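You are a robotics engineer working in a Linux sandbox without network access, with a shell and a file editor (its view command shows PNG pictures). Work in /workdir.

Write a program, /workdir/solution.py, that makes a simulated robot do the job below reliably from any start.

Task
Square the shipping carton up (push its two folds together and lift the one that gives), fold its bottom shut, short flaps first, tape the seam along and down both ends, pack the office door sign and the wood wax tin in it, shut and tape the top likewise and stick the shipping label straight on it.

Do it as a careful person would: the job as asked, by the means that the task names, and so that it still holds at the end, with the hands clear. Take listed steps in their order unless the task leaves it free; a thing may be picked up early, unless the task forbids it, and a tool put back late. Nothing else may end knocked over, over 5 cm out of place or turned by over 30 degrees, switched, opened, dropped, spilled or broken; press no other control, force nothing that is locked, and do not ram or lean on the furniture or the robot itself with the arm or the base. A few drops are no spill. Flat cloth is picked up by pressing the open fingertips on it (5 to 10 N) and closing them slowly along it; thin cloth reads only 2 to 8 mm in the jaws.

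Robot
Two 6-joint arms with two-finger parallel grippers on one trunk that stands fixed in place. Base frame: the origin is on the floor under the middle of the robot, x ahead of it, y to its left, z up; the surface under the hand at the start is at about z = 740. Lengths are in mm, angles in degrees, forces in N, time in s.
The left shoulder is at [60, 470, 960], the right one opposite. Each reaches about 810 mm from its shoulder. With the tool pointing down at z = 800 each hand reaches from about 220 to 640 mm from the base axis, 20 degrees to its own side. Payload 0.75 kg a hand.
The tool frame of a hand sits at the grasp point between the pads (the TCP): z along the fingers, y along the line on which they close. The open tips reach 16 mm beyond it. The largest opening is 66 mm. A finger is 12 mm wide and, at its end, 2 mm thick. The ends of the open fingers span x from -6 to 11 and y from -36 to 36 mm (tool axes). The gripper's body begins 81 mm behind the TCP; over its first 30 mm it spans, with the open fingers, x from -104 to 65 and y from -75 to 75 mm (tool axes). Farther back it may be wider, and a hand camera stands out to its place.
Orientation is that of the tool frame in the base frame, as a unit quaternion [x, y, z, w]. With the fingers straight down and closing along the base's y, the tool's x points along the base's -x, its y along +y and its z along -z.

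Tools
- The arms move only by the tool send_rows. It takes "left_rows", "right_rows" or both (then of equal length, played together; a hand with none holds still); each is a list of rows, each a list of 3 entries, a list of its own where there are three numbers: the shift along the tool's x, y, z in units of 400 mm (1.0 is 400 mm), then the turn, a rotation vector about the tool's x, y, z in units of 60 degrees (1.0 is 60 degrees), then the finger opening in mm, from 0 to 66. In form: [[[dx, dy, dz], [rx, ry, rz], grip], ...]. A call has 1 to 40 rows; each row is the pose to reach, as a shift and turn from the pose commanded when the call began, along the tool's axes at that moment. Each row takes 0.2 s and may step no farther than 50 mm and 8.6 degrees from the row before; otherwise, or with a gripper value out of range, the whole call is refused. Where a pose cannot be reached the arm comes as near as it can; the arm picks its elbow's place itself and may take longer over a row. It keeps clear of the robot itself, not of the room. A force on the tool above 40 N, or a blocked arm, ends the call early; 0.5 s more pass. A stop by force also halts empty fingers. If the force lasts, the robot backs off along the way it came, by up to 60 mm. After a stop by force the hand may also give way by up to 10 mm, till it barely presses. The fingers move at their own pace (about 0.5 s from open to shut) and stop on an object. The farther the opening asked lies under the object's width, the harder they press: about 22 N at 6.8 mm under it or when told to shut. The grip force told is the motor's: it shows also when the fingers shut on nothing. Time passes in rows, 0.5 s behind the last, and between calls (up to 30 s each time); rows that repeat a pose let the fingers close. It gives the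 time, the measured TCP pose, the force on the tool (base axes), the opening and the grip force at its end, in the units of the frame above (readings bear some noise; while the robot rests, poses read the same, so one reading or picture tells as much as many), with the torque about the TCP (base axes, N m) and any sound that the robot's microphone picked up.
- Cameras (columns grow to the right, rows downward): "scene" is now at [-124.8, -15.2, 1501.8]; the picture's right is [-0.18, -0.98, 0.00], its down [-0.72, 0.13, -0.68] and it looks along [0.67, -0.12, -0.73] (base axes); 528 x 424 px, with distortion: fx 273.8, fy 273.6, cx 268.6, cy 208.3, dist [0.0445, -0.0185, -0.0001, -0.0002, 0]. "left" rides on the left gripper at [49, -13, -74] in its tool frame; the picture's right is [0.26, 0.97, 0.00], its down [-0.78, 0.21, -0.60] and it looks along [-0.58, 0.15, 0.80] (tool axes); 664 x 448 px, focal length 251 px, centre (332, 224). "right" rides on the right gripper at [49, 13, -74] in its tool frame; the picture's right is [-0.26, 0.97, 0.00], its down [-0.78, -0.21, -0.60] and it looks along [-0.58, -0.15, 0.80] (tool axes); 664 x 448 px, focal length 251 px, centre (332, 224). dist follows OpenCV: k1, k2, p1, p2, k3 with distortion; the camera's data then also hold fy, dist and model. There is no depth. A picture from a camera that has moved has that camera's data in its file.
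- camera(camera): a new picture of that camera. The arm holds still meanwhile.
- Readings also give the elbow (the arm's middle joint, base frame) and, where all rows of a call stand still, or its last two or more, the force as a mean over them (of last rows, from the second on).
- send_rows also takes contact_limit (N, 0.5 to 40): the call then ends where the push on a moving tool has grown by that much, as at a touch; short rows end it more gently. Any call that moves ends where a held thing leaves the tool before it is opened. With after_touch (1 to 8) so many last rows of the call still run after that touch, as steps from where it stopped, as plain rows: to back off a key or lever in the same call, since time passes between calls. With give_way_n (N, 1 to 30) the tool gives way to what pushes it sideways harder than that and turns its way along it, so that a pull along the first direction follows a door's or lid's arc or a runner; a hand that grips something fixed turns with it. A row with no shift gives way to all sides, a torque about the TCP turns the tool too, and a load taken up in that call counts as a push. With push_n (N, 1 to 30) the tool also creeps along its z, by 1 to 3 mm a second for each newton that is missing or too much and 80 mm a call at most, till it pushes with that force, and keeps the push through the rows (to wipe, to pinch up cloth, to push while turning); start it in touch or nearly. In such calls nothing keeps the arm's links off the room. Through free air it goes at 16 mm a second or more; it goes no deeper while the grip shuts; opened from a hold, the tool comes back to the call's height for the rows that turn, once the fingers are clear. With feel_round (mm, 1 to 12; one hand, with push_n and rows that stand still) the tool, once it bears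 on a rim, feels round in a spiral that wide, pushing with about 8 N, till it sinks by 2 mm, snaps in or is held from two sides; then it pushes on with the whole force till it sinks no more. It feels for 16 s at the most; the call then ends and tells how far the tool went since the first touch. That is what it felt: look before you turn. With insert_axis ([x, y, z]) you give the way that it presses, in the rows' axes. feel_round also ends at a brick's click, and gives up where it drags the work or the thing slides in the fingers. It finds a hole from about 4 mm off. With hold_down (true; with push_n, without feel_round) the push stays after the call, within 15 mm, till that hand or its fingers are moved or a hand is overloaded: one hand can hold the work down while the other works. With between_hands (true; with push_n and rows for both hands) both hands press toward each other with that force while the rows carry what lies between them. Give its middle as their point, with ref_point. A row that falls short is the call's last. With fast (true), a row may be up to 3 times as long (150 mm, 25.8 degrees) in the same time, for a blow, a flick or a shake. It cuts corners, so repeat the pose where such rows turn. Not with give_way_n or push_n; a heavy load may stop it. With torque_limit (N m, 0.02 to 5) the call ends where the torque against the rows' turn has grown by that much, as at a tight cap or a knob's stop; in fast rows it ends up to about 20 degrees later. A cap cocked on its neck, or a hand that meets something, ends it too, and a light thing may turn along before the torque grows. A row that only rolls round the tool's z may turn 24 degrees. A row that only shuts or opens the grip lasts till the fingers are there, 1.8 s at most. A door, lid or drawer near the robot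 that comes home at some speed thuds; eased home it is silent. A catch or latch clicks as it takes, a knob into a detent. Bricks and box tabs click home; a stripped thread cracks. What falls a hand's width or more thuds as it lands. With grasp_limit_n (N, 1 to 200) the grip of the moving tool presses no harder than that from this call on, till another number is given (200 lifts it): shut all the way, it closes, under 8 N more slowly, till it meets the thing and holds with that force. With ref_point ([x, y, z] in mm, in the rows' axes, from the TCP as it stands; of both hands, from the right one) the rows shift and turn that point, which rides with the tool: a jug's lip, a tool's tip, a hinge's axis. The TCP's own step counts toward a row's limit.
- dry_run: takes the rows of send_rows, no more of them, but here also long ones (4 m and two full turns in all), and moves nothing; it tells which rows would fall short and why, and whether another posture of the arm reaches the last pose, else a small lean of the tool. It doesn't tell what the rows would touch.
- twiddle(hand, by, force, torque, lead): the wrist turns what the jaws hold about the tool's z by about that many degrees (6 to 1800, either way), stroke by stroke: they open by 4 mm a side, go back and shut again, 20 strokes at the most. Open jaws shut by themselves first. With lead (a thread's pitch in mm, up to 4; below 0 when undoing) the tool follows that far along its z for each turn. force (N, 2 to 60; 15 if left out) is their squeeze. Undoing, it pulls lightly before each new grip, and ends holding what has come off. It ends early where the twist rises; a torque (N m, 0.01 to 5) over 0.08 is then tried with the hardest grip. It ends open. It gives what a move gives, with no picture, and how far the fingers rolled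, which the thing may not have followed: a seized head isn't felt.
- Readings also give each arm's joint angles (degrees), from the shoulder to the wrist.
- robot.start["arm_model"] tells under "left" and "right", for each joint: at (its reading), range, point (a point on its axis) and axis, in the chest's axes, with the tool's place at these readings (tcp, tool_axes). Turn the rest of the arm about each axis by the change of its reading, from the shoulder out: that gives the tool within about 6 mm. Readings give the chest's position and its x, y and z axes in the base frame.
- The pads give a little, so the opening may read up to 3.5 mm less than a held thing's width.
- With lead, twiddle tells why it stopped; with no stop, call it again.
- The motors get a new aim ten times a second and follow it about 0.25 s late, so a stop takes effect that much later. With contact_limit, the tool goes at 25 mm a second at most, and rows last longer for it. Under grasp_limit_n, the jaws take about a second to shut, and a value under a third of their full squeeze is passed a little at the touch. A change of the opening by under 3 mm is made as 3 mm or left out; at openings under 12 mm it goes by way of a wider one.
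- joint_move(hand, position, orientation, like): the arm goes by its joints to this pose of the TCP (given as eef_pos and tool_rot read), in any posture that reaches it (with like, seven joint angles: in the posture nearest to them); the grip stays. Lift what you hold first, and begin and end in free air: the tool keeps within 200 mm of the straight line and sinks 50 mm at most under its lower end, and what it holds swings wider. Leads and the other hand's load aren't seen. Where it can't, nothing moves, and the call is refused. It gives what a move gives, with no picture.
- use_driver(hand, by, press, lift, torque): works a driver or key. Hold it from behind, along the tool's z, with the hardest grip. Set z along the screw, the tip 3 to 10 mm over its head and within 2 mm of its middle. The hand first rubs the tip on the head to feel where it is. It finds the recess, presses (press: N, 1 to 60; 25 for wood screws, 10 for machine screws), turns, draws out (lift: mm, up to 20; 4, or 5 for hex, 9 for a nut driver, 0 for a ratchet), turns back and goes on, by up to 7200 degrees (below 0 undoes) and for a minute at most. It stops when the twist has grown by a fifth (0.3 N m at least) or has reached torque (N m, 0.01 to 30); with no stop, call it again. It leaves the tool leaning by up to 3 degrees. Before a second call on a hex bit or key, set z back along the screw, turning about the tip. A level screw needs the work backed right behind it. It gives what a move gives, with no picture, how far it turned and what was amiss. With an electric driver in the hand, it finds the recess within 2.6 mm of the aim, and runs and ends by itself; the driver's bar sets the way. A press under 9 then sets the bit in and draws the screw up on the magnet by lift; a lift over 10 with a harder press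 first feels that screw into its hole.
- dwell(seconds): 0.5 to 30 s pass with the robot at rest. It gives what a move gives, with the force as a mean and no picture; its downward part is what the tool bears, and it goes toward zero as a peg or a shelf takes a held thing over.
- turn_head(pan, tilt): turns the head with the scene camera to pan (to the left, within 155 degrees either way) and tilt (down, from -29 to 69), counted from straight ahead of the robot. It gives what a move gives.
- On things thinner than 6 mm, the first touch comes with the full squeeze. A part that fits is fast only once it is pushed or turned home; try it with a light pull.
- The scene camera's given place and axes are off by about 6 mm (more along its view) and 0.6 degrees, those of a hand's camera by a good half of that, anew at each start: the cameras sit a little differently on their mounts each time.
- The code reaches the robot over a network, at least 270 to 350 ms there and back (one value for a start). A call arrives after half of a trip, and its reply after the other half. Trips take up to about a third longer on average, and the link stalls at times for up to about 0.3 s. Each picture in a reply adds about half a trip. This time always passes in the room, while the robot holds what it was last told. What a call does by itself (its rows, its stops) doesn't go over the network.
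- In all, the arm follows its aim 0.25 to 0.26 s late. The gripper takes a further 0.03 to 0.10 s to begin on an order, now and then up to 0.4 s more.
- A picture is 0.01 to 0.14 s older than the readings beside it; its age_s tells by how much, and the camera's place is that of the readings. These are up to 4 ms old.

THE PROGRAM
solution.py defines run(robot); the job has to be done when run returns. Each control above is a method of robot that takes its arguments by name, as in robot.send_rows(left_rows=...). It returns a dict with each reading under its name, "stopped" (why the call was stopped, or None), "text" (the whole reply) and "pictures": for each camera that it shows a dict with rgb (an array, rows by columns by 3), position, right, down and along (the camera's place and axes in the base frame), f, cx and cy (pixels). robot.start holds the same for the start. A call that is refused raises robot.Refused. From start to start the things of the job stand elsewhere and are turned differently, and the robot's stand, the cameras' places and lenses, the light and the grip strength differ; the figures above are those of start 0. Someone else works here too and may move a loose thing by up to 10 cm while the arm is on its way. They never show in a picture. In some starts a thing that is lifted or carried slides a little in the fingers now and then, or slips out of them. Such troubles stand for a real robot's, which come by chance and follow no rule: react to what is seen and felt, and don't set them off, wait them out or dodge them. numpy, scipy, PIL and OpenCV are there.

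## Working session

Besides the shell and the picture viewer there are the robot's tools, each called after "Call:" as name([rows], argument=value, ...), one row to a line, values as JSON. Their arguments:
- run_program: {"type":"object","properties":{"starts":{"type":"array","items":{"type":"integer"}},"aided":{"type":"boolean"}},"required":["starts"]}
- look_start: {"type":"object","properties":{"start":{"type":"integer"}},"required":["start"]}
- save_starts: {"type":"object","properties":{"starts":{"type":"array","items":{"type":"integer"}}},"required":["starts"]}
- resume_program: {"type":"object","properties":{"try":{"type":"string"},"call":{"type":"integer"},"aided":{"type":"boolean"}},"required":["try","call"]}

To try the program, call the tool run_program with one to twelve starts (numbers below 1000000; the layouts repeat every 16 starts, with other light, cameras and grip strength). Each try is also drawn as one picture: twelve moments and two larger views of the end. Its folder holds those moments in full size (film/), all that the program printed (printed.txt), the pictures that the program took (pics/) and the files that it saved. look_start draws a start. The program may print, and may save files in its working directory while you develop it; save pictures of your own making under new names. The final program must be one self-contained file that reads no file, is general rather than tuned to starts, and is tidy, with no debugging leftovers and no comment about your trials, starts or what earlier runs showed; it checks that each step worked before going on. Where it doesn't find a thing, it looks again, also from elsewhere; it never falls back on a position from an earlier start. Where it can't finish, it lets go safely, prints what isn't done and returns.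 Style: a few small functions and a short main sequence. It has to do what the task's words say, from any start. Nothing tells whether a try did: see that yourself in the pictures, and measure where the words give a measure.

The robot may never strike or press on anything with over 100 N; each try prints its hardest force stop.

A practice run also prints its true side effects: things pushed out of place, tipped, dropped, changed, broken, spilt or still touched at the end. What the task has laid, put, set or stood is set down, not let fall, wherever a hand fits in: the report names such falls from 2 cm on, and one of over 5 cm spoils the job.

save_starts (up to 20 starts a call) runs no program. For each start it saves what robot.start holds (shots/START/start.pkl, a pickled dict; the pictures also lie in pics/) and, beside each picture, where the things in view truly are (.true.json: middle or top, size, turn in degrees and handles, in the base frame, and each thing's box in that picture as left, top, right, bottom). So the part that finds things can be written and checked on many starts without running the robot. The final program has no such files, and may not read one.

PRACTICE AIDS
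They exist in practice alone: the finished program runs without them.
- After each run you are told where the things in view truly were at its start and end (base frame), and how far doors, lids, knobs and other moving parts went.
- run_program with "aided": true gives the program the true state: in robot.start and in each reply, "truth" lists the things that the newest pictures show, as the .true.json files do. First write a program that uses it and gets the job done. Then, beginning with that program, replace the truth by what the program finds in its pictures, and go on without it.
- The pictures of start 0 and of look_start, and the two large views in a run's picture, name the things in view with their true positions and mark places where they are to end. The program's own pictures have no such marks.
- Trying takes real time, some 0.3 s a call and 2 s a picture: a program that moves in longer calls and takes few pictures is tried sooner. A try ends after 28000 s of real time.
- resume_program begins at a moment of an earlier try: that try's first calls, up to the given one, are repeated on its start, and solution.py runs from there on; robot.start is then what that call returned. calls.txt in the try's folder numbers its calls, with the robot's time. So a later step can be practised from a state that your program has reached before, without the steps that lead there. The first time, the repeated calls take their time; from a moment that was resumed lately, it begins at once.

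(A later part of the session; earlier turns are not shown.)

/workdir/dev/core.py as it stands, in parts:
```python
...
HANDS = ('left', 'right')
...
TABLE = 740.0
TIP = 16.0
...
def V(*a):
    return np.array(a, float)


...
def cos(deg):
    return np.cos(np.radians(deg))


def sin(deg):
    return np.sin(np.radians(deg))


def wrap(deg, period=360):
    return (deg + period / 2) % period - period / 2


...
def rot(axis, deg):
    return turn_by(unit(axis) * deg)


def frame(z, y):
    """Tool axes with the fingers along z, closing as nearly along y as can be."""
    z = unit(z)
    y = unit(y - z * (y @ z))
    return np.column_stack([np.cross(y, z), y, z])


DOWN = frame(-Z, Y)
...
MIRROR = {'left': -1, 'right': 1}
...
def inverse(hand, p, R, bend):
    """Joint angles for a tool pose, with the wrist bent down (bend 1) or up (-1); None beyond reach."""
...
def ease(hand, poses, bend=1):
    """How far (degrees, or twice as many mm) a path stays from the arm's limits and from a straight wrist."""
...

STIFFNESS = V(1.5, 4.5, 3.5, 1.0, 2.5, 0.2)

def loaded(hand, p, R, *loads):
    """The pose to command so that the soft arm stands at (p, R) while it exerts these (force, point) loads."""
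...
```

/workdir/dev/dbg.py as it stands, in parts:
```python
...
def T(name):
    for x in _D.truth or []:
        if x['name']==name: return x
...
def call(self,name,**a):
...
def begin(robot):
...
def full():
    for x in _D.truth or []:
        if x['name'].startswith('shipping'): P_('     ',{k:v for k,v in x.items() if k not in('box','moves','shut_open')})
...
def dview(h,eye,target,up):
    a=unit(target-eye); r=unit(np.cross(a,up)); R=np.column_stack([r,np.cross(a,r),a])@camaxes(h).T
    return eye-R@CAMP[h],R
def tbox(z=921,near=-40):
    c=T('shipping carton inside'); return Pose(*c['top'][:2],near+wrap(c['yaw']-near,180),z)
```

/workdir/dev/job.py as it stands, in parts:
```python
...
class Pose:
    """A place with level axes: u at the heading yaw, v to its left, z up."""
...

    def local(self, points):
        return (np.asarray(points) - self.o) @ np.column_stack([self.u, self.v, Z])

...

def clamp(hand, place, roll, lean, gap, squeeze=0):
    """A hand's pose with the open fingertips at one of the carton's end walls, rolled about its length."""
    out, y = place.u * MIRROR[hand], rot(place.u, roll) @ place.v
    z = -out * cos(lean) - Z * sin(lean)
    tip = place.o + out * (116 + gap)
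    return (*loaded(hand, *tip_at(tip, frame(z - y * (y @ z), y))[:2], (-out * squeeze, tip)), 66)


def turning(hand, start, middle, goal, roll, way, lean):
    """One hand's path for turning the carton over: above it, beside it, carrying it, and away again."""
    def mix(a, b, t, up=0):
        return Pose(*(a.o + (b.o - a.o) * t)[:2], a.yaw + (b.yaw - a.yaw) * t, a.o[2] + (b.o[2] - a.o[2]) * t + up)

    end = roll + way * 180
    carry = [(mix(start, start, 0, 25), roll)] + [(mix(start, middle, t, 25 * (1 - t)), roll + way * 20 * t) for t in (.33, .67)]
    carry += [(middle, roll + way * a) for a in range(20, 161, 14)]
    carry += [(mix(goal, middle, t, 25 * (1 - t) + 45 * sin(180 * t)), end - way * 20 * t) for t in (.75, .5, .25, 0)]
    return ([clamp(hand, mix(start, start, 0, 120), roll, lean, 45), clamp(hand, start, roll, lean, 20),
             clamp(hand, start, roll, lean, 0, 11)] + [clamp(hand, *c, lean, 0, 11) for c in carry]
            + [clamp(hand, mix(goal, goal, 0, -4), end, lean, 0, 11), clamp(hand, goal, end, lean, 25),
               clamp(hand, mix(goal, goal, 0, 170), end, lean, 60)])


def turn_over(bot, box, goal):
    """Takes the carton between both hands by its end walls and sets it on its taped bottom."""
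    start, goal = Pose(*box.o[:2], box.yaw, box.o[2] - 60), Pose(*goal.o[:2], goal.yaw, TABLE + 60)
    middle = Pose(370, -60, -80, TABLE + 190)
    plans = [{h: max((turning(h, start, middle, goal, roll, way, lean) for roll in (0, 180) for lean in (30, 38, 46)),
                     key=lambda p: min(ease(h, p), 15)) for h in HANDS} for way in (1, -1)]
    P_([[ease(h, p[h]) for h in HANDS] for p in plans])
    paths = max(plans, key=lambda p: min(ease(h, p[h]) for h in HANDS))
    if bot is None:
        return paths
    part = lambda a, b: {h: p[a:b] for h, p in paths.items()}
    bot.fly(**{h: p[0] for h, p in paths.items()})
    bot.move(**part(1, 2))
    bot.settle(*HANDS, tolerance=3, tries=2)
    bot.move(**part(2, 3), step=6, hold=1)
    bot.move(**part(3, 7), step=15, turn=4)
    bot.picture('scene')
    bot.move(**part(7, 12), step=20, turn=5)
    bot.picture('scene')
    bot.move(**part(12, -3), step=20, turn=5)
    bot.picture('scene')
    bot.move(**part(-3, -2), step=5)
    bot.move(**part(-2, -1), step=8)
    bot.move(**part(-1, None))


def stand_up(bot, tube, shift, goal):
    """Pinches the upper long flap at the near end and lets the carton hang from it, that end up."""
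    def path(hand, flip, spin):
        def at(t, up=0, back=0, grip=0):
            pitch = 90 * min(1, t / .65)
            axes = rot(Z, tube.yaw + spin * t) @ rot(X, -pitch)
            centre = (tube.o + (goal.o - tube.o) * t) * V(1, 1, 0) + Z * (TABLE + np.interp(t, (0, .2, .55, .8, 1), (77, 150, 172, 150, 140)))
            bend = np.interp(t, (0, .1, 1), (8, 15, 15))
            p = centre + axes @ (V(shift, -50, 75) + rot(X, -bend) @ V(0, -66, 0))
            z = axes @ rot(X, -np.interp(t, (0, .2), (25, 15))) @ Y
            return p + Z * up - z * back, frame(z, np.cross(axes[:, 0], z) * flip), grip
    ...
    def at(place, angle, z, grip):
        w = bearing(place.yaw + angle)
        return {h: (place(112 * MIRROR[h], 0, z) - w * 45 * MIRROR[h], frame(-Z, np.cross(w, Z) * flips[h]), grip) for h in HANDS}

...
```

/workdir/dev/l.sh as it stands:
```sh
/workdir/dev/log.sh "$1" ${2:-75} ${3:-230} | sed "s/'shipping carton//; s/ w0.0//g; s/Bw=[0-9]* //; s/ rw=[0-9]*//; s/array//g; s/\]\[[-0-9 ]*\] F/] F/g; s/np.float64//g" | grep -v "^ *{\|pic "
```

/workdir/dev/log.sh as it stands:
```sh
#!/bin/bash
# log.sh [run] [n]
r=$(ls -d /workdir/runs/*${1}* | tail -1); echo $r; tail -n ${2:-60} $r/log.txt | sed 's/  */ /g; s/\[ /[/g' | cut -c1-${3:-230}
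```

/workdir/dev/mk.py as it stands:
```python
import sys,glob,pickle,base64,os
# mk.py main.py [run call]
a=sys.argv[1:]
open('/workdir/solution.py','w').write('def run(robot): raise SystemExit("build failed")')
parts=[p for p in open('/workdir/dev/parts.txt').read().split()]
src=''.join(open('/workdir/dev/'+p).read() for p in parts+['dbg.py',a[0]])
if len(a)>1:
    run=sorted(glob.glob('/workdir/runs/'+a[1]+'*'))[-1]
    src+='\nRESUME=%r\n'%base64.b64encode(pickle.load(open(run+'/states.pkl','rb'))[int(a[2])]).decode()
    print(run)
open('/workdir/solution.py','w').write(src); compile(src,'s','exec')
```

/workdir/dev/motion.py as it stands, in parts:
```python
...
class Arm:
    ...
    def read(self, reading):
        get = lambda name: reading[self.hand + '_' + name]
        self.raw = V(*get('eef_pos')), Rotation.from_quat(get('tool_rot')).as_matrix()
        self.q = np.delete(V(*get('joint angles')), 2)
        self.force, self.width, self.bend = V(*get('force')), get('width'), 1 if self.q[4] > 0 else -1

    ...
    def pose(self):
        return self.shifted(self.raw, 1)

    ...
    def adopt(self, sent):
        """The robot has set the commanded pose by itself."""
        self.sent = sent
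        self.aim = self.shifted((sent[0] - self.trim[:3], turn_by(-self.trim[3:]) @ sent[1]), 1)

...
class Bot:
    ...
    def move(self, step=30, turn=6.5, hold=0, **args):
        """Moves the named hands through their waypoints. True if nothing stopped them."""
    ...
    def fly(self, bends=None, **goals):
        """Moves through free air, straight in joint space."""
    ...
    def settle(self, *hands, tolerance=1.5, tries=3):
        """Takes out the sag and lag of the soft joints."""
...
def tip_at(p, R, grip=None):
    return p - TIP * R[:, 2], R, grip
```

```bash
cd /workdir; python3 - <<'E'
s=open('dev/job.py').read()
a=s.index("    plans = [{h: max((turning"); b=s.index("    part = lambda a, b: {h: p[a:b] for h, p in paths.items()}\n    bot.fly(**{h: p[0] for h, p in paths.items()})\n    bot.move(**part(1, 2))\n    bot.settle(*HANDS, tolerance=3, tries=2)\n    bot.move(**part(2, 3), step=6, hold=1)")
s=s[:a]+'''    plans = [{h: easiest(h, [turning(h, start, middle, goal, roll, way, lean) for lean in (30, 38, 46) for roll in (0, 180)])
              for h in HANDS} for way in (1, -1)]
    P_([[(round(p[h][0]), p[h][2]) for h in HANDS] for p in plans])
    plan = max(plans, key=lambda p: min(p[h][0] for h in HANDS))
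    paths = {h: plan[h][1] for h in HANDS}
    if bot is None:
        return plan
'''+s[b:].replace("bot.fly(**{h: p[0] for h, p in paths.items()})","bot.fly({h: plan[h][2] for h in HANDS}, **{h: p[0] for h, p in paths.items()})",1)
open('dev/job.py','w').write(s)
s=open('dev/core.py').read()
s=s.replace('''STIFFNESS =''','''def easiest(hand, paths, enough=15):
    """The ease, path and wrist bend of the first path that is easy enough, else of the easiest."""
    options = []
    for bend in (1, -1):
        for path in paths:
            options.append((ease(hand, path, bend), path, bend))
            if options[-1][0] >= enough:
                return options[-1]
    return max(options, key=lambda option: option[0])


STIFFNESS =''')
open('dev/core.py','w').write(s)
E
cat > /tmp/t.py <<'E'
exec(''.join(open('/workdir/dev/'+p).read() for p in ['core.py','motion.py','job.py']))
np.set_printoptions(precision=0,suppress=True,linewidth=160)
P_=print
for gy in (-40,-50,-60):
  for by in (-34,-45):
    print(gy,by); p=turn_over(None,Pose(331,-65,by,921),Pose(370,-90,gy))
p=turn_over(None,Pose(331,-65,-34,921),Pose(370,-90,-45))
for a,b in zip(p['left'][1],p['right'][1]): print(inverse('left',*a[:2],p['left'][2]),inverse('right',*b[:2],p['right'][2]),a[1][:,0].round(1)*10,b[1][:,0].round(1)*10)
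E
python3 /tmp/t.py
```

```text
-40 -34
[[(-50, 1), (-3, 1)], [(-50, 1), (-3, 1)]]
-40 -45
[[(-50, 1), (-3, 1)], [(-50, 1), (-3, 1)]]
-50 -34
[[(-50, 1), (-1, 1)], [(-50, 1), (-1, 1)]]
-50 -45
[[(-50, 1), (16, 1)], [(-50, 1), (16, 1)]]
-60 -34
[[(-50, 1), (-1, 1)], [(-50, 1), (-1, 1)]]
-60 -45
[[(-50, 1), (18, 1)], [(-50, 1), (18, 1)]]
[[(-50, 1), (-1, 1)], [(-50, 1), (-1, 1)]]
[ 93.   6. 117. -77.  50. 110.] [ 24.  57.  22.  43. 121.  74.] [-4.  3. -9.] [-6.  4.  7.]
[ 89.  24. 120. -98.  46. 137.] [26. 53. 53. 37. 99. 57.] [-4.  3. -9.] [-6.  4.  7.]
[ 85.  25. 116. -99.  45. 136.] [31. 50. 58. 39. 96. 57.] [-4.  3. -9.] [-6.  4.  7.]
[ 85.  21. 116. -95.  44. 130.] [31. 48. 56. 40. 99. 59.] [-4.  3. -9.] [-6.  4.  7.]
[  75.   13.  126. -120.   31.  133.] [27. 33. 82. 46. 80. 56.] [-2.  4. -9.] [-5.  4.  7.]
[  62.    9.  129. -170.   22.  158.] [ 25.  19. 103.  55.  62.  52.] [-0.  5. -9.] [-5.  5.  7.]
[  48.   11.  124.  129.   27. -166.] [ 26.   7. 120.  67.  45.  49.] [ 2.  5. -8.] [-4.  6.  7.]
[ 50.  12. 128. 151.  33. 162.] [ 26.   5. 128.  88.  42.  18.] [ 4.  5. -8.] [-6.  5.  6.]
[ 51.  15. 131. 159.  45. 142.] [ 24.   9. 133. 106.  50. -13.] [ 6.  4. -6.] [-7.  4.  5.]
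[ 49.  20. 131. 156.  57. 128.] [ 20.  16. 133. 111.  65. -35.] [ 8.  4. -4.] [-9.  2.  4.]
[ 45.  24. 129. 148.  66. 117.] [ 17.  25. 126. 104.  79. -49.] [ 9.  3. -2.] [-10.   0.   2.]
[ 40.  27. 126. 136.  71. 108.] [ 15.  33. 114.  92.  88. -57.] [10.  1.  0.] [-10.  -2.  -0.]
[ 37.  28. 121. 123.  70. 101.] [ 16.  37. 101.  81.  94. -62.] [10.  0.  2.] [-9. -4. -2.]
[ 35.  27. 117. 112.  67.  96.] [ 18.  37.  92.  70.  96. -68.] [ 9. -1.  5.] [-7. -6. -4.]
[ 35.  24. 114. 103.  62.  91.] [ 20.  34.  88.  62.  94. -74.] [ 7. -2.  6.] [-5. -7. -6.]
[ 37.  21. 113.  96.  54.  86.] [ 22.  29.  90.  55.  87. -82.] [ 6. -3.  8.] [-3. -7. -6.]
[ 39.  17. 115.  93.  46.  78.] [ 23.  23.  95.  52.  77. -90.] [ 4. -4.  8.] [-1. -7. -7.]
[ 46.  11. 121. 108.  31.  69.] [ 23.  26.  87.  47.  83. -95.] [ 4. -4.  9.] [ 1. -7. -7.]
[ 55.  11. 124. 144.  20.  39.] [  24.   32.   80.   45.   87. -103.] [ 4. -3.  9.] [ 2. -7. -7.]
[  65.   18.  123. -160.   24.   -8.] [  24.   39.   74.   42.   87. -113.] [ 3. -3.  9.] [ 4. -6. -7.]
[  73.   30.  117. -132.   35.  -27.] [  25.   49.   68.   41.   87. -125.] [ 3. -3.  9.] [ 5. -5. -7.]
[  73.   35.  117. -136.   38.  -21.] [  25.   52.   68.   41.   84. -127.] [ 3. -3.  9.] [ 5. -5. -7.]
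[  77.   33.  123. -135.   40.  -20.] [  19.   53.   63.   39.   87. -127.] [ 4. -4.  9.] [ 5. -5. -7.]
[ 80.   2. 125. -93.  30. -67.] [  15.   47.   42.   40.  111. -111.] [ 4. -4.  9.] [ 5. -5. -7.]
```

```bash
cd /workdir; cat > /tmp/t.py <<'E'
exec(''.join(open('/workdir/dev/'+p).read() for p in ['core.py','motion.py','job.py']))
np.set_printoptions(precision=0,suppress=True,linewidth=160)
P_=print
import itertools
def cl(hand,place,roll,lean,gap):
    out, y = place.u * MIRROR[hand], rot(place.u, roll) @ place.v
    z = -out * cos(lean) - Z * sin(lean)
    tip = place.o + out * (116 + gap)
    return tip_at(tip, frame(z - y * (y @ z), y))
def mix(a, b, t, up=0):
    return Pose(*(a.o + (b.o - a.o) * t)[:2], a.yaw + (b.yaw - a.yaw) * t, a.o[2] + (b.o[2] - a.o[2]) * t + up)
def path(h,start,mid,goal,roll,way,l0,l1,l2):
    st=[(mix(start,start,0,100),0,70,40),(start,0,l0,20)]+[(mix(start,mid,t),0,l0,0) for t in (0,.25,.5,.75,1)]
    st+=[(mid,a,np.interp(a,(0,30,150,180),(l0,l1,l1,l2)),0) for a in range(15,181,15)]
    st+=[(mix(mid,goal,t),180,l2,0) for t in (.33,.66,1)]+[(goal,180,l2,25),(mix(goal,goal,0,170),180,l2+10,60)]
    return [cl(h,p,roll+way*a,l,g) for p,a,l,g in st]
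res=[]
for mx,my,myaw,gyaw in itertools.product((360,400,430),(-80,-30),(-90,-100),(-90,-70,-55)):
    start=Pose(331,-65,-35,861); mid=Pose(mx,my,myaw,915); goal=Pose(370,-60,gyaw,800)
    for way in (1,-1):
        r={}
        for h in HANDS:
            r[h]=max((min(20,ease(h,path(h,start,mid,goal,roll,way,l0,l1,l2))),-l0,-l2,roll,l1) for roll in (0,180) for l0 in (50,60) for l1 in (40,) for l2 in (40,50))
        res.append((min(r['left'][0],r['right'][0]),mx,my,myaw,gyaw,way,r))
res.sort(key=lambda r:-r[0])
for g in (-90,-70,-55):
  for r in [r for r in res if r[4]==g][:5]: print(str(r).replace('np.float64',''))
E
time python3 /tmp/t.py
```

```text
(15.003880414790956, 360, -80, -100, -90, -1, {'left': (20, -60, -40, 0, 40), 'right': (15.003880414790956, -50, -40, 180, 40)})
(15.003880414790956, 360, -30, -90, -90, -1, {'left': ((18.17154425779554), -60, -40, 0, 40), 'right': (15.003880414790956, -50, -40, 180, 40)})
(15.003880414790956, 400, -80, -90, -90, -1, {'left': ((16.189249093869773), -60, -40, 0, 40), 'right': (15.003880414790956, -50, -40, 180, 40)})
(15.003880414790956, 400, -80, -100, -90, -1, {'left': ((18.171497826596273), -60, -40, 0, 40), 'right': (15.003880414790956, -50, -40, 180, 40)})
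(15.003880414790956, 400, -30, -90, -90, -1, {'left': ((19.11944609255859), -60, -40, 0, 40), 'right': (15.003880414790956, -50, -40, 180, 40)})
(15.003880414790956, 360, -80, -100, -70, -1, {'left': ((15.251188463787106), -60, -40, 0, 40), 'right': (15.003880414790956, -50, -40, 180, 40)})
(15.003880414790956, 360, -30, -90, -70, -1, {'left': ((15.251188463787106), -60, -40, 0, 40), 'right': (15.003880414790956, -50, -40, 180, 40)})
(15.003880414790956, 400, -80, -90, -70, -1, {'left': ((15.251188463787106), -60, -40, 0, 40), 'right': (15.003880414790956, -50, -40, 180, 40)})
(15.003880414790956, 400, -80, -100, -70, -1, {'left': ((15.251188463787106), -60, -40, 0, 40), 'right': (15.003880414790956, -50, -40, 180, 40)})
(15.003880414790956, 400, -30, -90, -70, -1, {'left': ((15.251188463787106), -60, -40, 0, 40), 'right': (15.003880414790956, -50, -40, 180, 40)})
(-50, 360, -80, -90, -55, 1, {'left': (-50, -50, -40, 180, 40), 'right': (15.003880414790956, -50, -40, 0, 40)})
(-50, 360, -80, -90, -55, -1, {'left': (-50, -50, -40, 180, 40), 'right': (15.003880414790956, -50, -40, 180, 40)})
(-50, 360, -80, -100, -55, 1, {'left': (-50, -50, -40, 180, 40), 'right': (15.003880414790956, -50, -40, 0, 40)})
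(-50, 360, -80, -100, -55, -1, {'left': (-50, -50, -40, 180, 40), 'right': (15.003880414790956, -50, -40, 180, 40)})
(-50, 360, -30, -90, -55, 1, {'left': (-50, -50, -40, 180, 40), 'right': (15.003880414790956, -50, -40, 0, 40)})
real	0m3.447s
user	0m3.541s
sys	0m0.070s
```

```bash
cd /workdir; python3 - <<'E'
s=open('dev/job.py').read()
a=s.index('def clamp('); b=s.index('def stand_up(')
s=s[:a]+'''def clamp(hand, place, roll, lean, gap, squeeze=0):
    """A hand's pose with the open fingertips at one of the carton's end walls, rolled about its length."""
    out, y = place.u * MIRROR[hand], rot(place.u, roll) @ place.v * -MIRROR[hand]
    z = -out * cos(lean) - Z * sin(lean)
    tip = place.o + out * (116 + gap)
    return (*loaded(hand, *tip_at(tip, frame(z - y * (y @ z), y))[:2], (-out * squeeze, tip)), 66)


def turn_over(bot, box, goal):
    """Takes the carton between both hands by its end walls and sets it on its taped bottom."""
    start, middle, goal = box.at(box.o[2] - 58), Pose(390, -50, -92, TABLE + 180), goal.at(TABLE + 58)

    def go(*stations, **options):
        bot.move(**{h: [clamp(h, *s) for s in stations] for h in HANDS}, **options)

    bot.fly(**{h: clamp(h, start.at(start.o[2] + 110), 0, 70, 40) for h in HANDS})
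    go((start, 0, 56, 22))
    bot.settle(*HANDS, tolerance=3, tries=2)
    go((start, 0, 56, 0, 10), step=6, hold=1)
    bot.picture('scene')
    go(*[(start.toward(middle, t).at(start.o[2] + up), 0, 56, 0, 10) for t, up in ((0, 25), (.3, 35), (.6, 45), (1, 55))], step=15, turn=4)
    bot.picture('scene')
    go(*[(middle, -a, np.interp(a, (0, 30), (56, 40)), 0, 10) for a in range(10, 91, 10)], step=20, turn=5)
    bot.picture('scene')
    go(*[(middle, -a, 40, 0, 10) for a in range(100, 181, 10)], step=20, turn=5)
    bot.picture('scene')
    go((goal.at(goal.o[2] + 20), -180, 40, 0, 10), step=15, turn=4)
    go((goal.at(goal.o[2] - 5), -180, 40, 0, 10), step=4)
    bot.picture('scene')
    go((goal, -180, 40, 25), step=8)
    go((goal.at(goal.o[2] + 170), -180, 50, 60))


'''+s[b:]
s=s.replace('''    def local(self, points):''','''    def at(self, z):
        return Pose(*self.o[:2], self.yaw, z)

    def toward(self, other, t):
        x, y, z = self.o + (other.o - self.o) * t
        return Pose(x, y, self.yaw + (other.yaw - self.yaw) * t, z)

    def local(self, points):''')
open('dev/job.py','w').write(s)
E
cat > /tmp/t.py <<'E'
exec(''.join(open('/workdir/dev/'+p).read() for p in ['core.py','motion.py','job.py']))
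class B:
    paths={h:[] for h in HANDS}
    def move(s,**k):
        for h in HANDS:
            if h in k: s.paths[h]+=k[h] if isinstance(k[h],list) else [k[h]]
    fly=move
    def settle(s,*a,**k): pass
    def picture(s,*a): pass
b=B(); turn_over(b,Pose(331,-65,-34,921),Pose(370,-60,-80))
print([ease(h,b.paths[h]) for h in HANDS])
E
python3 /tmp/t.py
cat > dev/m2.py <<'E'
def run(robot):
    b=begin(robot); b.picture('scene'); box=tbox(); P_(box.o,box.yaw)
    turn_over(b,box,Pose(370,-60,-80)); b.picture('scene'); full()
    b.fly(right=(V(420,-330,1000),DOWN,66),left=(*dview('left',V(420,-40,1050),V(420,-330,1080),-Z),66)); b.picture('left')
    b.fly(right=(V(420,-330,1000),rot(Z,90)@DOWN,66)); b.picture('left')
    b.move(right=(None,None,30),hold=2); b.picture('left')
E
python3 dev/mk.py m2.py 045 225
```

```text
[np.float64(17.002237101098228), 11.118831567451366]
/workdir/runs/045_start9
```

Call:
resume_program(try="045_start9", call=225, aided=true)

```text
start 9: the program ran to its end; ended at 553 s after 29 calls; force stops 4, the hardest at 45 N; side effects: none; picture: runs/046_start9/film.png
truly, at the start (base frame, mm): shipping carton middle [415.0, -100.0, 742.0], turned -73.0 degrees; office door sign middle [335.0, 72.0, 752.0], turned 10.0 degrees; shipping carton inside top [373.0, -113.0, 818.0], turned -73.0 degrees; wood wax tin middle [390.0, 204.0, 753.0], turned 66.0 degrees; shipping label middle [545.0, 128.0, 815.0], turned -69.0 degrees; shipping carton left bottom flap middle [324.0, -92.0, 748.0], turned to 0.0 degrees (shut 90.0, open 0.0); shipping carton front bottom flap middle [330.0, -126.0, 742.0], turned to 0.0 degrees (shut 90.0, open 0.0); shipping carton left wall middle [405.0, -67.0, 748.0], turned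 to 2.0 degrees (shut 90.0, open 0.0); shipping carton back bottom flap middle [374.0, -270.0, 751.0], turned to 0.0 degrees (shut 90.0, open 0.0); shipping carton back wall middle [459.0, -244.0, 751.0], turned to 178.0 degrees (shut 90.0, open 0.0); shipping carton left top flap middle [486.0, -42.0, 748.0], turned to 0.0 degrees (shut 90.0, open 0.0); shipping carton front top flap middle [500.0, -74.0, 742.0], turned to 0.0 degrees (shut 90.0, open 0.0); shipping carton back top flap middle [544.0, -218.0, 751.0], turned to 0.0 degrees (shut 90.0, open 0.0); label feeder middle [569.0, 138.0, 777.0], turned -69.0 degrees; red tape gun middle [476.0, -457.0, 769.0], turned 11.0 degrees
truly, at the end (base frame, mm): shipping carton middle [421.0, -16.0, 866.0], turned 103.0 degrees; office door sign middle [333.0, 308.0, 752.0], turned 0.0 degrees; shipping carton inside top [346.0, -34.0, 911.0], turned 103.0 degrees; wood wax tin middle [440.0, 142.0, 753.0], turned 62.0 degrees; shipping label middle [545.0, 128.0, 815.0], turned -69.0 degrees; shipping carton left bottom flap middle [364.0, -103.0, 910.0], turned to 94.4 degrees (shut 90.0, open 0.0); shipping carton front bottom flap middle [384.0, -25.0, 917.0], turned to 90.4 degrees (shut 90.0, open 0.0); shipping carton left wall middle [371.0, -141.0, 866.0], turned to 88.0 degrees (shut 90.0, open 0.0); shipping carton back bottom flap middle [308.0, -38.0, 917.0], turned to 90.0 degrees (shut 90.0, open 0.0); shipping carton right bottom flap middle [328.0, 40.0, 912.0], turned to 91.3 degrees (shut 90.0, open 0.0); red tape gun middle [500.0, -444.0, 769.0], turned 8.0 degrees; shipping carton back wall middle [270.0, -47.0, 866.0], turned to 92.0 degrees (shut 90.0, open 0.0); shipping carton left top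 flap middle [370.0, -135.0, 782.0], turned to 9.1 degrees (shut 90.0, open 0.0); shipping carton right wall middle [320.0, 77.0, 866.0], turned to 88.0 degrees (shut 90.0, open 0.0); shipping carton front top flap middle [420.0, -17.0, 778.0], turned to 1.8 degrees (shut 90.0, open 0.0); shipping carton back top flap middle [268.0, -48.0, 778.0], turned to -4.4 degrees (shut 90.0, open 0.0)
truly, parts that move: shipping carton left bottom flap turns from 90 (shut) to 0 (open) degrees: 0 at the start, 0 to 94.7 on the way, 94.4 at the end; shipping carton front bottom flap turns from 90 (shut) to 0 (open) degrees: 0 at the start, 0 to 90.4 on the way, 90.4 at the end; shipping carton left wall turns from 90 (shut) to 0 (open) degrees: 2 at the start, 2 to 88 on the way, 88 at the end; shipping carton back bottom flap turns from 90 (shut) to 0 (open) degrees: 0 at the start, 0 to 90.2 on the way, 90 at the end; shipping carton back wall turns from 90 (shut) to 0 (open) degrees: 178 at the start, 92 to 178 on the way, 92 at the end; shipping carton left top flap turns from 90 (shut) to 0 (open) degrees: 0 at the start, 0 to 9.1 on the way, 9.1 at the end; shipping carton front top flap turns from 90 (shut) to 0 (open) degrees: 0 at the start, -5.2 to 1.8 on the way, 1.8 at the end; shipping carton back top flap turns from 90 (shut) to 0 (open) degrees: 0 at the start, -4.4 to 2.8 on the way, -4.4 at the end
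```

```bash
cd /workdir; dev/l.sh 046 | cut -c1-200; python3 dev/show.py - - 3 0.7
```

```text
/workdir/runs/046_start9
[331. -65. 921.] -34.0
#227 488s L[197 30 979] e[-1 4 -9] F[0 4 0] w65.7 R[381 -261 1032] e[-32 -9 -15] F[-3 -2 -1] w65.7 Bbf=90 Btf=-3 C[375, -1, 866] y146 t90 fbf=90 lbf=95 lw=88 rbf=90
#228 491s L[197 29 979] e[-1 4 -9] F[-1 3 0] w65.7 R[440 -161 985] e[-25 -6 -3] F[-3 -2 0] w65.7 Bbf=90 Btf=-3 C[375, -1, 866] y146 t90 fbf=90 lbf=95 lw=88 rbf=90
#229 493s L[212 19 873] e[3 2 -3] F[-1 0 2] w65.7 R[442 -145 875] e[-11 2 -1] F[-1 0 1] w65.7 Bbf=90 Btf=-3 C[375, -1, 866] y146 t90 fbf=90 lbf=95 lw=88 rbf=90
#230 494s L[208 20 872] e[-1 3 -4] F[-1 2 0] w65.7 R[449 -149 875] e[-4 -1 -1] F[-5 -2 0] w65.7 Bbf=90 Btf=-3 C[375, -1, 866] y146 t90 fbf=90 lbf=95 lw=88 rbf=90
#231 495s L[207 19 873] e[-2 2 -4] F[-1 2 -1] w65.7 R[453 -147 877] e[0 0 1] F[-6 -3 0] w65.7 Bbf=90 Btf=-3 C[375, -1, 866] y146 t90 fbf=90 lbf=95 lw=88 rbf=90
#232 498s L[224 4 877] e[-22 -1 -6] F[-9 9 1] w65.7 R[432 -131 863] e[22 -20 -14] F[10 -3 -2] w65.7 Bbf=90 Btf=-3 C[374, -2, 868] y148 t90 fbf=90 lbf=95 lw=88 rbf=90
#234 503s L[373 53 934] e[-7 -4 -3] F[-4 2 -1] w65.7 R[375 -163 922] e[-2 -4 -14] F[3 1 -1] w65.7 Bbf=90 Btf=-3 C[498, -25, 866] y98 t90 fbf=90 lbf=94 lw=88 rbf=90
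#236 510s L[403 70 953] e[22 2 31] F[8 -1 17] w61.9 R[379 -174 907] e[2 -4 -14] F[1 0 -2] w65.7 Bbf=90 Btf=3 C[487, -23, 867] y99 t90 fbf=90 ftf=-4 lbf=94 lw=88 rbf=90
#237 511s L[402 71 952] e[22 3 30] F[8 1 15] w61.9 R[377 -173 905] e[1 -3 -16] F[3 0 -2] w65.7 Bbf=90 Btf=3 C[485, -24, 866] y100 t90 fbf=90 ftf=-5 lbf=94 lw=88 rbf=90
#239 518s L[373 57 933] e[-8 -5 -2] F[-3 3 0] w65.7 R[370 -166 925] e[-7 -2 -10] F[-3 -1 0] w65.7 Bbf=90 Btf=-1 C[417, -17, 866] y103 t90 fbf=90 ftf=-1 lbf=94 lw=88 rbf=90
#241 521s L[361 28 921] e[3 -6 15] F[0 -1 2] w65.7 R[387 -170 835] e[12 -1 3] F[2 0 -2] w65.7 STOP row 8 (left hand): the force on the tool passed its limit at 42 Bbf=90 Btf=-4 C[420, -17, 866] y103 t
#242 526s L[369 26 921] e[3 -6 15] F[0 -1 2] w65.7 R[389 -169 819] e[12 -1 3] F[1 0 0] w65.7 STOP row 23 (left hand): the force on the tool passed its limit at 40 Bbf=90 Btf=-4 C[421, -16, 866] y103 t
#244 530s L[371 43 920] e[3 -6 15] F[-1 1 2] w65.7 R[403 -200 817] e[12 -1 3] F[0 0 0] w65.7 STOP row 13 (left hand): the force on the tool passed its limit at 45 Bbf=90 Btf=-4 C[421, -16, 866] y103 t
#245 532s L[335 116 986] e[-3 -8 6] F[0 0 -3] w65.7 R[410 -242 975] e[8 2 -5] F[0 0 -2] w65.7 Bbf=90 Btf=-4 C[421, -16, 866] y103 t90 fbf=90 ftf=2 lbf=94 lw=88 rbf=91
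#247 540s L[409 -19 1047] e[2 -3 12] F[-4 3 -1] w65.7 R[430 -331 996] e[10 -1 -4] F[0 0 -2] w65.7 Bbf=90 Btf=-4 C[421, -16, 866] y103 t90 fbf=90 ftf=2 lbf=94 lw=88 rbf=91
#248 544s L[426 -131 1068] e[5 -6 12] F[-5 6 -2] w65.7 R[431 -330 997] e[11 0 -3] F[0 0 -1] w65.7 Bbf=90 Btf=-4 C[421, -16, 866] y103 t90 fbf=90 ftf=2 lbf=94 lw=88 rbf=91
#249 545s L[425 -135 1068] e[4 -5 13] F[-5 5 -2] w65.7 R[431 -330 997] e[11 0 -3] F[1 -1 -2] w65.7 Bbf=90 Btf=-4 C[421, -16, 866] y103 t90 fbf=90 ftf=2 lbf=94 lw=88 rbf=91
#251 550s R[431 -330 999] e[11 0 -1] F[1 1 -1] w65.7 Bbf=90 Btf=-4 fbf=90 lbf=94 rbf=91
#253 552s R[432 -330 999] e[12 0 -1] F[3 0 0] w30.0 Bbf=90 Btf=-4 fbf=90 lbf=94 rbf=91
/workdir/runs/046_start9 10
```

View /tmp/m.png

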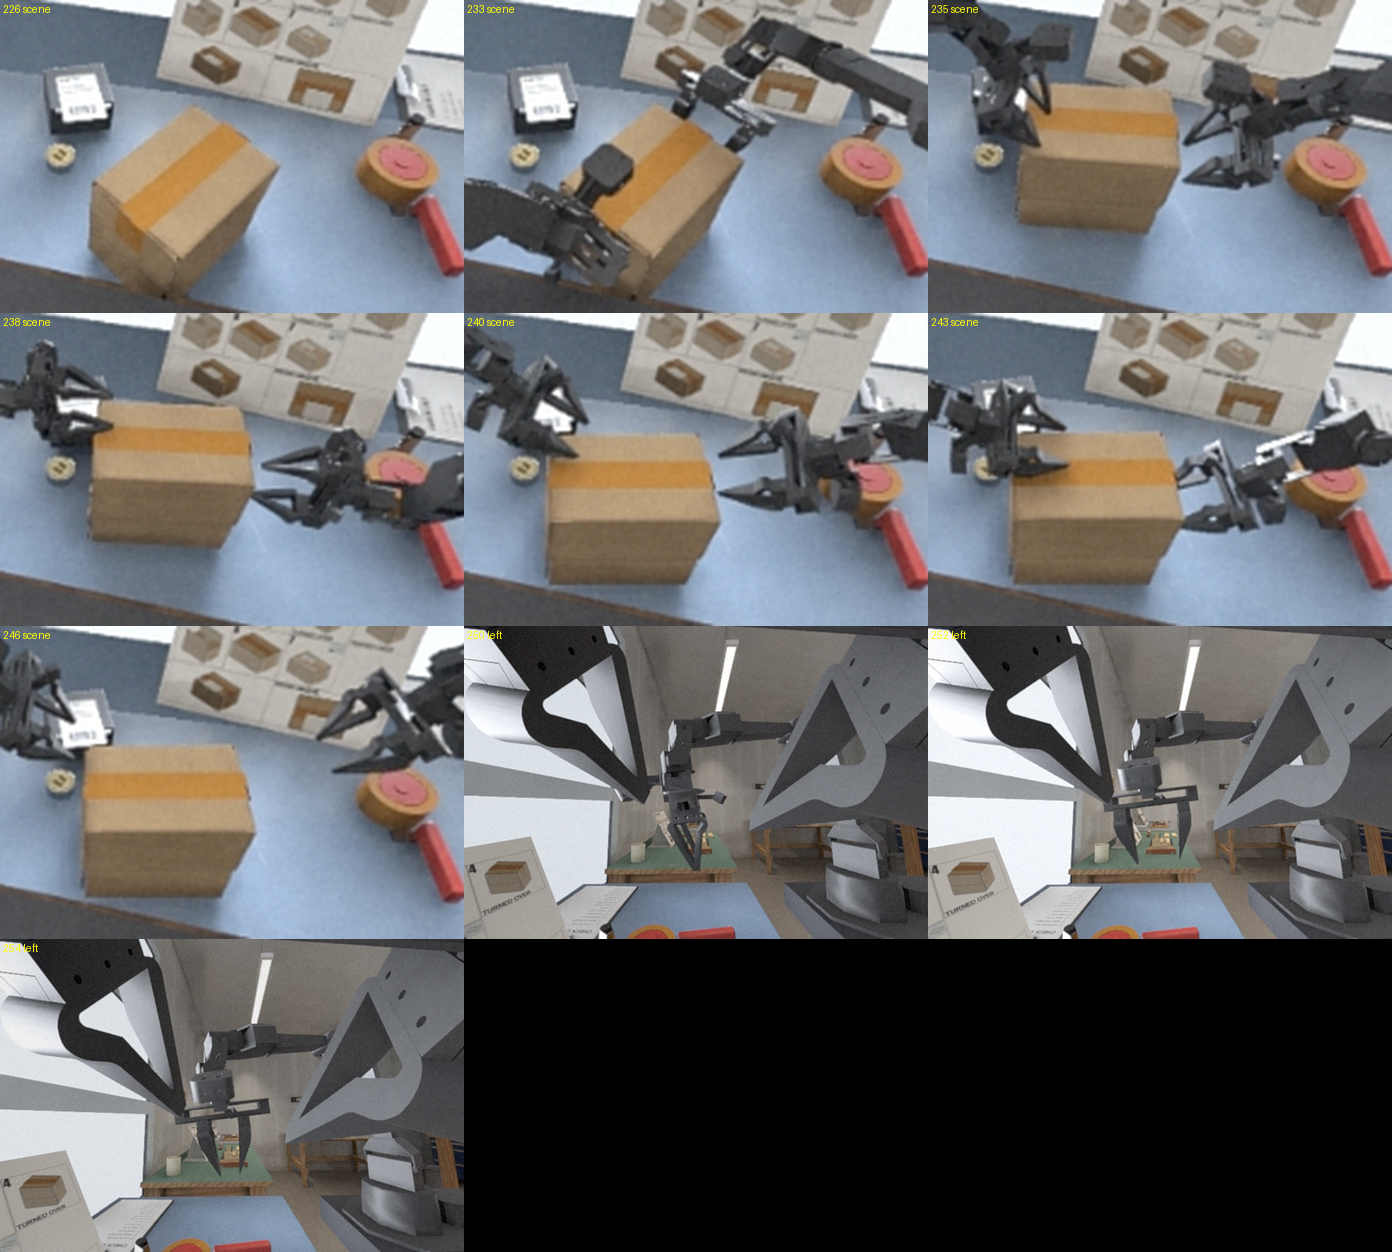

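```bash
cd /workdir; head -9 runs/046_start9/log.txt | cut -c1-170; cat > dev/m2.py <<'E'
def run(robot):
    b=begin(robot); box=Pose(331,-65,-34,921)
    start, middle = box.at(box.o[2] - 58), Pose(390, -50, -92, TABLE + 180)
    def go(*stations, **options):
        b.move(**{h: [clamp(h, *s) for s in stations] for h in HANDS}, **options)
        c=T('shipping carton inside'); bx=Pose(*c['top'][:2],-60+wrap(c['yaw']+60,180),c['top'][2]+10)
        P_('    box',bx.o,bx.yaw,[bx.local(a.pose[0]+TIP*a.pose[1][:,2]) for a in b.arms.values()],[a.trim for a in b.arms.values()])
    go((start, 0, 56, 0, 10), step=6, hold=1); b.picture('left'); b.picture('right')
    for up in (8,16,25): go((start.at(start.o[2]+up),0,56,0,10),step=5)
    b.picture('scene')
    for t in (.1,.2,.3,.45,.6): go((start.toward(middle, t).at(start.o[2] + 25+30*t), 0, 56, 0, 10),step=15,turn=4); 
    b.picture('scene')
E
python3 dev/mk.py m2.py 046 231
```

```text
#226 pic scene Bbf=90 Btf=-3 Bw=92 C[375, -1, 866] y146 t90 fbf=90 lbf=95 lw=88 rbf=90 rw=88
[331. -65. 921.] -34.0
#227 488s L[197  30 979] e[-1  4 -9][1 0 1] F[0 4 0] w65.7 R[ 381 -261 1032] e[-32  -9 -15][ 1 -7  0] F[-3 -2 -1] w65.7  Bbf=90 Btf=-3 Bw=92 C[375, -1, 866] y146 t90 fbf=
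#228 491s L[197  29 979] e[-1  4 -9][1 0 1] F[-1  3  0] w65.7 R[ 440 -161  985] e[-25  -6  -3][ 1 -7  0] F[-3 -2  0] w65.7  Bbf=90 Btf=-3 Bw=92 C[375, -1, 866] y146 t90 f
#229 493s L[212  19 873] e[ 3  2 -3][0 0 1] F[-1  0  2] w65.7 R[ 442 -145  875] e[-11   2  -1][ 1 -8  1] F[-1  0  1] w65.7  Bbf=90 Btf=-3 Bw=92 C[375, -1, 866] y146 t90 f
#230 494s L[208  20 872] e[-1  3 -4][1 0 1] F[-1  2  0] w65.7 R[ 449 -149  875] e[-4 -1 -1][ 0 -5  1] F[-5 -2  0] w65.7  Bbf=90 Btf=-3 Bw=92 C[375, -1, 866] y146 t90 fbf=
#231 495s L[207  19 873] e[-2  2 -4][1 0 0] F[-1  2 -1] w65.7 R[ 453 -147  877] e[0 0 1][ 0 -2  1] F[-6 -3  0] w65.7  Bbf=90 Btf=-3 Bw=92 C[375, -1, 866] y146 t90 fbf=90 
#232 498s L[224   4 877] e[-22  -1  -6][ 1  1 -2] F[-9  9  1] w65.7 R[ 432 -131  863] e[ 22 -20 -14][-1 -2 -2] F[10 -3 -2] w65.7  Bbf=90 Btf=-3 Bw=92 C[374, -2, 868] y148
#233 pic scene Bbf=90 Btf=-3 Bw=92 C[374, -2, 868] y148 t90 fbf=90 lbf=95 lw=88 rbf=90 rw=88
/workdir/runs/046_start9
```

Call:
resume_program(try="046_start9", call=231, aided=true)

```text
start 9: the program ran to its end; ended at 511 s after 13 calls; force stops 0; side effects: order box right is still touched; order box left is still touched; picture: runs/047_start9/film.png
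truly, at the start (base frame, mm): shipping carton middle [415.0, -100.0, 742.0], turned -73.0 degrees; office door sign middle [335.0, 72.0, 752.0], turned 10.0 degrees; shipping carton inside top [373.0, -113.0, 818.0], turned -73.0 degrees; wood wax tin middle [390.0, 204.0, 753.0], turned 66.0 degrees; shipping label middle [545.0, 128.0, 815.0], turned -69.0 degrees; shipping carton left bottom flap middle [324.0, -92.0, 748.0], turned to 0.0 degrees (shut 90.0, open 0.0); shipping carton front bottom flap middle [330.0, -126.0, 742.0], turned to 0.0 degrees (shut 90.0, open 0.0); shipping carton left wall middle [405.0, -67.0, 748.0], turned to 2.0 degrees (shut 90.0, open 0.0); shipping carton back bottom flap middle [374.0, -270.0, 751.0], turned to 0.0 degrees (shut 90.0, open 0.0); shipping carton back wall middle [459.0, -244.0, 751.0], turned to 178.0 degrees (shut 90.0, open 0.0); shipping carton left top flap middle [486.0, -42.0, 748.0], turned to 0.0 degrees (shut 90.0, open 0.0); shipping carton front top flap middle [500.0, -74.0, 742.0], turned to 0.0 degrees (shut 90.0, open 0.0); shipping carton back top flap middle [544.0, -218.0, 751.0], turned to 0.0 degrees (shut 90.0, open 0.0); label feeder middle [569.0, 138.0, 777.0], turned -69.0 degrees; red tape gun middle [476.0, -457.0, 769.0], turned 11.0 degrees
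truly, at the end (base frame, mm): shipping carton middle [469.0, -18.0, 869.0], turned 114.0 degrees; office door sign middle [333.0, 308.0, 752.0], turned 0.0 degrees; shipping carton inside top [399.0, -49.0, 913.0], turned 114.0 degrees; wood wax tin middle [440.0, 142.0, 753.0], turned 62.0 degrees; shipping label middle [545.0, 128.0, 815.0], turned -69.0 degrees; shipping carton left wall middle [442.0, -149.0, 866.0], turned to 88.0 degrees (shut 90.0, open 0.0); shipping carton right bottom flap middle [368.0, 20.0, 917.0], turned to 90.0 degrees (shut 90.0, open 0.0); shipping carton right wall middle [353.0, 56.0, 871.0], turned to 88.0 degrees (shut 90.0, open 0.0); shipping carton left bottom flap middle [429.0, -114.0, 911.0], turned to 94.6 degrees (shut 90.0, open 0.0); shipping carton back bottom flap middle [362.0, -60.0, 919.0], turned to 90.1 degrees (shut 90.0, open 0.0); shipping carton left top flap middle [440.0, -141.0, 782.0], turned to 9.1 degrees (shut 90.0, open 0.0); shipping carton back wall middle [327.0, -75.0, 869.0], turned to 92.0 degrees (shut 90.0, open 0.0); shipping carton right top flap middle [353.0, 58.0, 786.0], turned to -0.0 degrees (shut 90.0, open 0.0); shipping carton front bottom flap middle [435.0, -34.0, 919.0], turned to 90.3 degrees (shut 90.0, open 0.0); shipping carton back top flap middle [324.0, -73.0, 780.0], turned to -2.6 degrees (shut 90.0, open 0.0); shipping carton front top flap middle [468.0, -16.0, 780.0], turned to 0.2 degrees (shut 90.0, open 0.0)
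truly, parts that move: shipping carton left bottom flap turns from 90 (shut) to 0 (open) degrees: 0 at the start, 0 to 94.7 on the way, 94.6 at the end; shipping carton front bottom flap turns from 90 (shut) to 0 (open) degrees: 0 at the start, 0 to 90.3 on the way, 90.3 at the end; shipping carton left wall turns from 90 (shut) to 0 (open) degrees: 2 at the start, 2 to 88 on the way, 88 at the end; shipping carton back bottom flap turns from 90 (shut) to 0 (open) degrees: 0 at the start, 0 to 90.2 on the way, 90.1 at the end; shipping carton back wall turns from 90 (shut) to 0 (open) degrees: 178 at the start, 92 to 178 on the way, 92 at the end; shipping carton left top flap turns from 90 (shut) to 0 (open) degrees: 0 at the start, 0 to 9.1 on the way, 9.1 at the end; shipping carton front top flap turns from 90 (shut) to 0 (open) degrees: 0 at the start, 0 to 0.2 on the way, 0.2 at the end; shipping carton back top flap turns from 90 (shut) to 0 (open) degrees: 0 at the start, -2.6 to 0 on the way, -2.6 at the end
```

```bash
cd /workdir; cat runs/047_start9/log.txt | sed 's/ Bbf.*//; s/array//g' | cut -c1-200; python3 dev/show.py - - 2 0.8
```

```text
#232 498s L[224   4 877] e[-22  -2  -6][ 1  1 -2] F[-8  9  1] w65.7 R[ 433 -131  863] e[ 22 -20 -14][-1 -2 -2] F[10 -3 -1] w65.7 
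    box [334. -68. 923.] -32.0 [([-122.8,    2. ,  -59. ]), ([108.3,  -1.2, -73. ])] [([ 2.4, -5.7, 15. , -0.8, -0.4, -0.4]), ([12.9, -0.6,  2.9, -1.1,  6. , -1. ])]
#233 pic left
#234 pic right
#235 500s L[224   5 878] e[-22  -1 -12][ 2  1 -2] F[-7  7 -2] w65.7 R[ 432 -132  869] e[ 21 -21 -16][-1 -2 -3] F[10 -3 -2] w65.7 
    box [334. -67. 923.] -32.0 [([-122.7,    2.1,  -57.9]), ([108.5,  -3.6, -67.1])] [([ 2.4, -5.7, 15. , -0.8, -0.4, -0.4]), ([12.9, -0.6,  2.9, -1.1,  6. , -1. ])]
#236 502s L[224   5 881] e[-22  -1 -17][ 2  1 -2] F[-7  3 -2] w65.7 R[ 431 -133  878] e[ 20 -21 -16][-1 -2 -3] F[11 -2 -1] w65.7 
    box [334. -67. 923.] -32.0 [([-122.8,    2.5,  -55. ]), ([108.4,  -3.7, -58.8])] [([ 2.4, -5.7, 15. , -0.8, -0.4, -0.4]), ([12.9, -0.6,  2.9, -1.1,  6. , -1. ])]
#237 503s L[224   6 889] e[-22   0 -19][ 2  1 -2] F[-8  5 -2] w65.7 R[ 430 -133  886] e[ 19 -22 -17][-1 -2 -3] F[ 9 -3 -1] w65.7 
    box [333. -67. 922.] -32.0 [([-122.5,    3.7,  -46.7]), ([108.4,  -4.6, -49.5])] [([ 2.4, -5.7, 15. , -0.8, -0.4, -0.4]), ([12.9, -0.6,  2.9, -1.1,  6. , -1. ])]
#238 pic scene
#239 505s L[235  11 899] e[-21  -5 -12][ 1  1 -1] F[-7  2  0] w65.7 R[ 430 -144  891] e[ 20 -24 -15][-1 -2 -2] F[11 -3 -2] w65.7 
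    box [345. -63. 923.] -37.0 [([-123.5,   -7.7,  -37.3]), ([107.5, -13.2, -45.9])] [([ 2.4, -5.7, 15. , -0.8, -0.4, -0.4]), ([12.9, -0.6,  2.9, -1.1,  6. , -1. ])]
#240 506s L[250  21 902] e[-16  -3 -13][ 2  1 -1] F[-6  3 -1] w65.7 R[ 428 -152  893] e[ 20 -25 -16][-1 -3 -2] F[12 -3 -1] w65.7 
    box [356. -59. 924.] -43.0 [([-123.3,  -13.5,  -35.7]), ([107.5, -18.9, -44.4])] [([ 2.4, -5.7, 15. , -0.8, -0.4, -0.4]), ([12.9, -0.6,  2.9, -1.1,  6. , -1. ])]
#241 507s L[265  31 905] e[-13  -2 -14][ 2  1 -1] F[-6  3 -1] w65.7 R[ 425 -160  897] e[ 19 -26 -16][-1 -2 -2] F[11 -6 -1] w65.7 
    box [367. -56. 924.] -49.0 [([-123.8,  -19.6,  -32.9]), ([107.7, -24.2, -40.8])] [([ 2.4, -5.7, 15. , -0.8, -0.4, -0.4]), ([12.9, -0.6,  2.9, -1.1,  6. , -1. ])]
#242 509s L[291  46 908] e[ -8   2 -15][2 2 0] F[-4  6 -2] w65.7 R[ 418 -168  900] e[ 17 -25 -17][-1 -2 -2] F[ 9 -7 -1] w65.7 
    box [384. -52. 924.] -58.0 [([-123.5,  -27.2,  -29. ]), ([107.9, -32.6, -37. ])] [([ 2.4, -5.7, 15. , -0.8, -0.4, -0.4]), ([12.9, -0.6,  2.9, -1.1,  6. , -1. ])]
#243 510s L[315  58 914] e[ -6   6 -13][2 2 0] F[-6 10 -1] w65.7 R[ 408 -173  906] e[ 13 -22 -16][-1 -2 -2] F[ 7 -7 -1] w65.7 
    box [399. -49. 923.] -66.0 [([-123. ,  -34.3,  -22. ]), ([108.3, -41.4, -30. ])] [([ 2.4, -5.7, 15. , -0.8, -0.4, -0.4]), ([12.9, -0.6,  2.9, -1.1,  6. , -1. ])]
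#244 pic scene
/workdir/runs/047_start9 4
```

View /tmp/m.png

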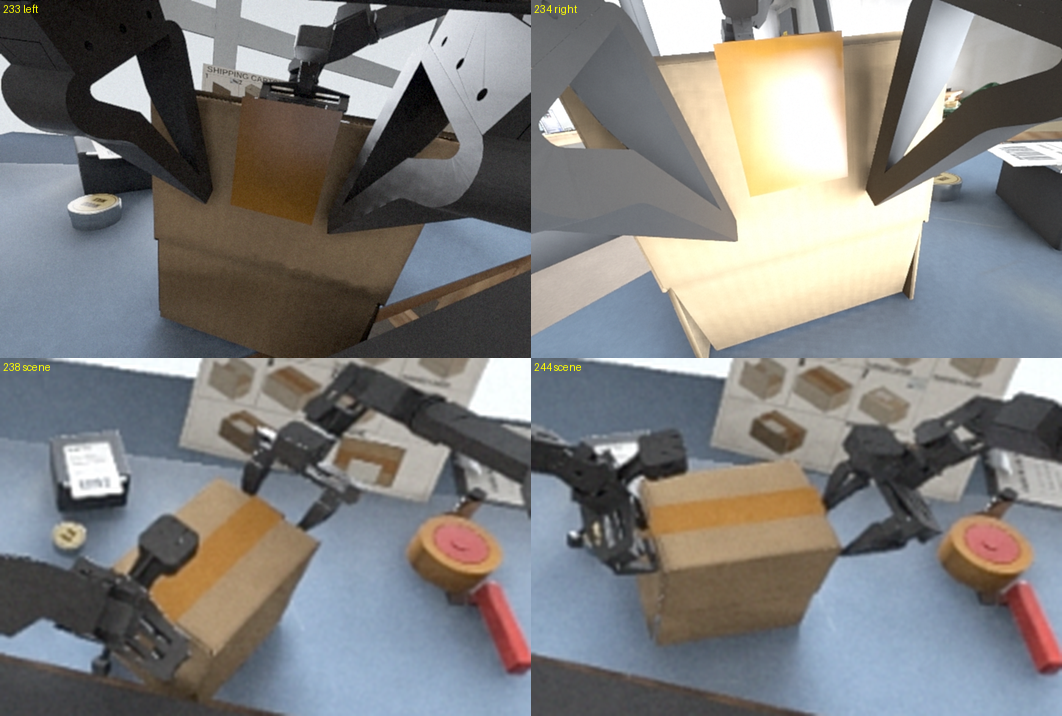

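```bash
cd /workdir; cat > dev/m2.py <<'E'
def run(robot):
    b=begin(robot); box=Pose(399,-49,-66,921)
    def go(*stations, **options):
        b.move(**{h: [clamp(h, *s) for s in stations] for h in HANDS}, **options)
        c=T('shipping carton inside'); bx=Pose(*c['top'][:2],-60+wrap(c['yaw']+60,180),c['top'][2]+10)
        P_('    box',bx.o,bx.yaw,[bx.local(a.pose[0]+TIP*a.pose[1][:,2]) for a in b.arms.values()]); return bx
    s=Pose(400,-70,-92,885)
    bx=go((Pose(366,-56,-69,906),0,56,0,10),(s,0,56,0,10),step=15,turn=4)
    for a in b.arms.values(): a.trim[:]=0; a.adopt(a.sent)
    bx=go((s,0,56,30),step=10); s=bx.at(865)
    for lean in (30,10):
        go((s,0,lean,25),turn=4); b.settle(*HANDS,tolerance=3,tries=2)
        go((s,0,lean,0,10),step=6,hold=1); b.picture('scene')
        for up in (15,40): go((s.at(865+up),0,lean,0,10),step=6)
        b.call('dwell',seconds=5); P_(T('shipping carton inside')); b.picture('scene')
        go((s,0,lean,0,10),step=6); s=go((s,0,lean,25),step=8).at(865)
E
python3 dev/mk.py m2.py 047 244
```

```text
/workdir/runs/047_start9
```

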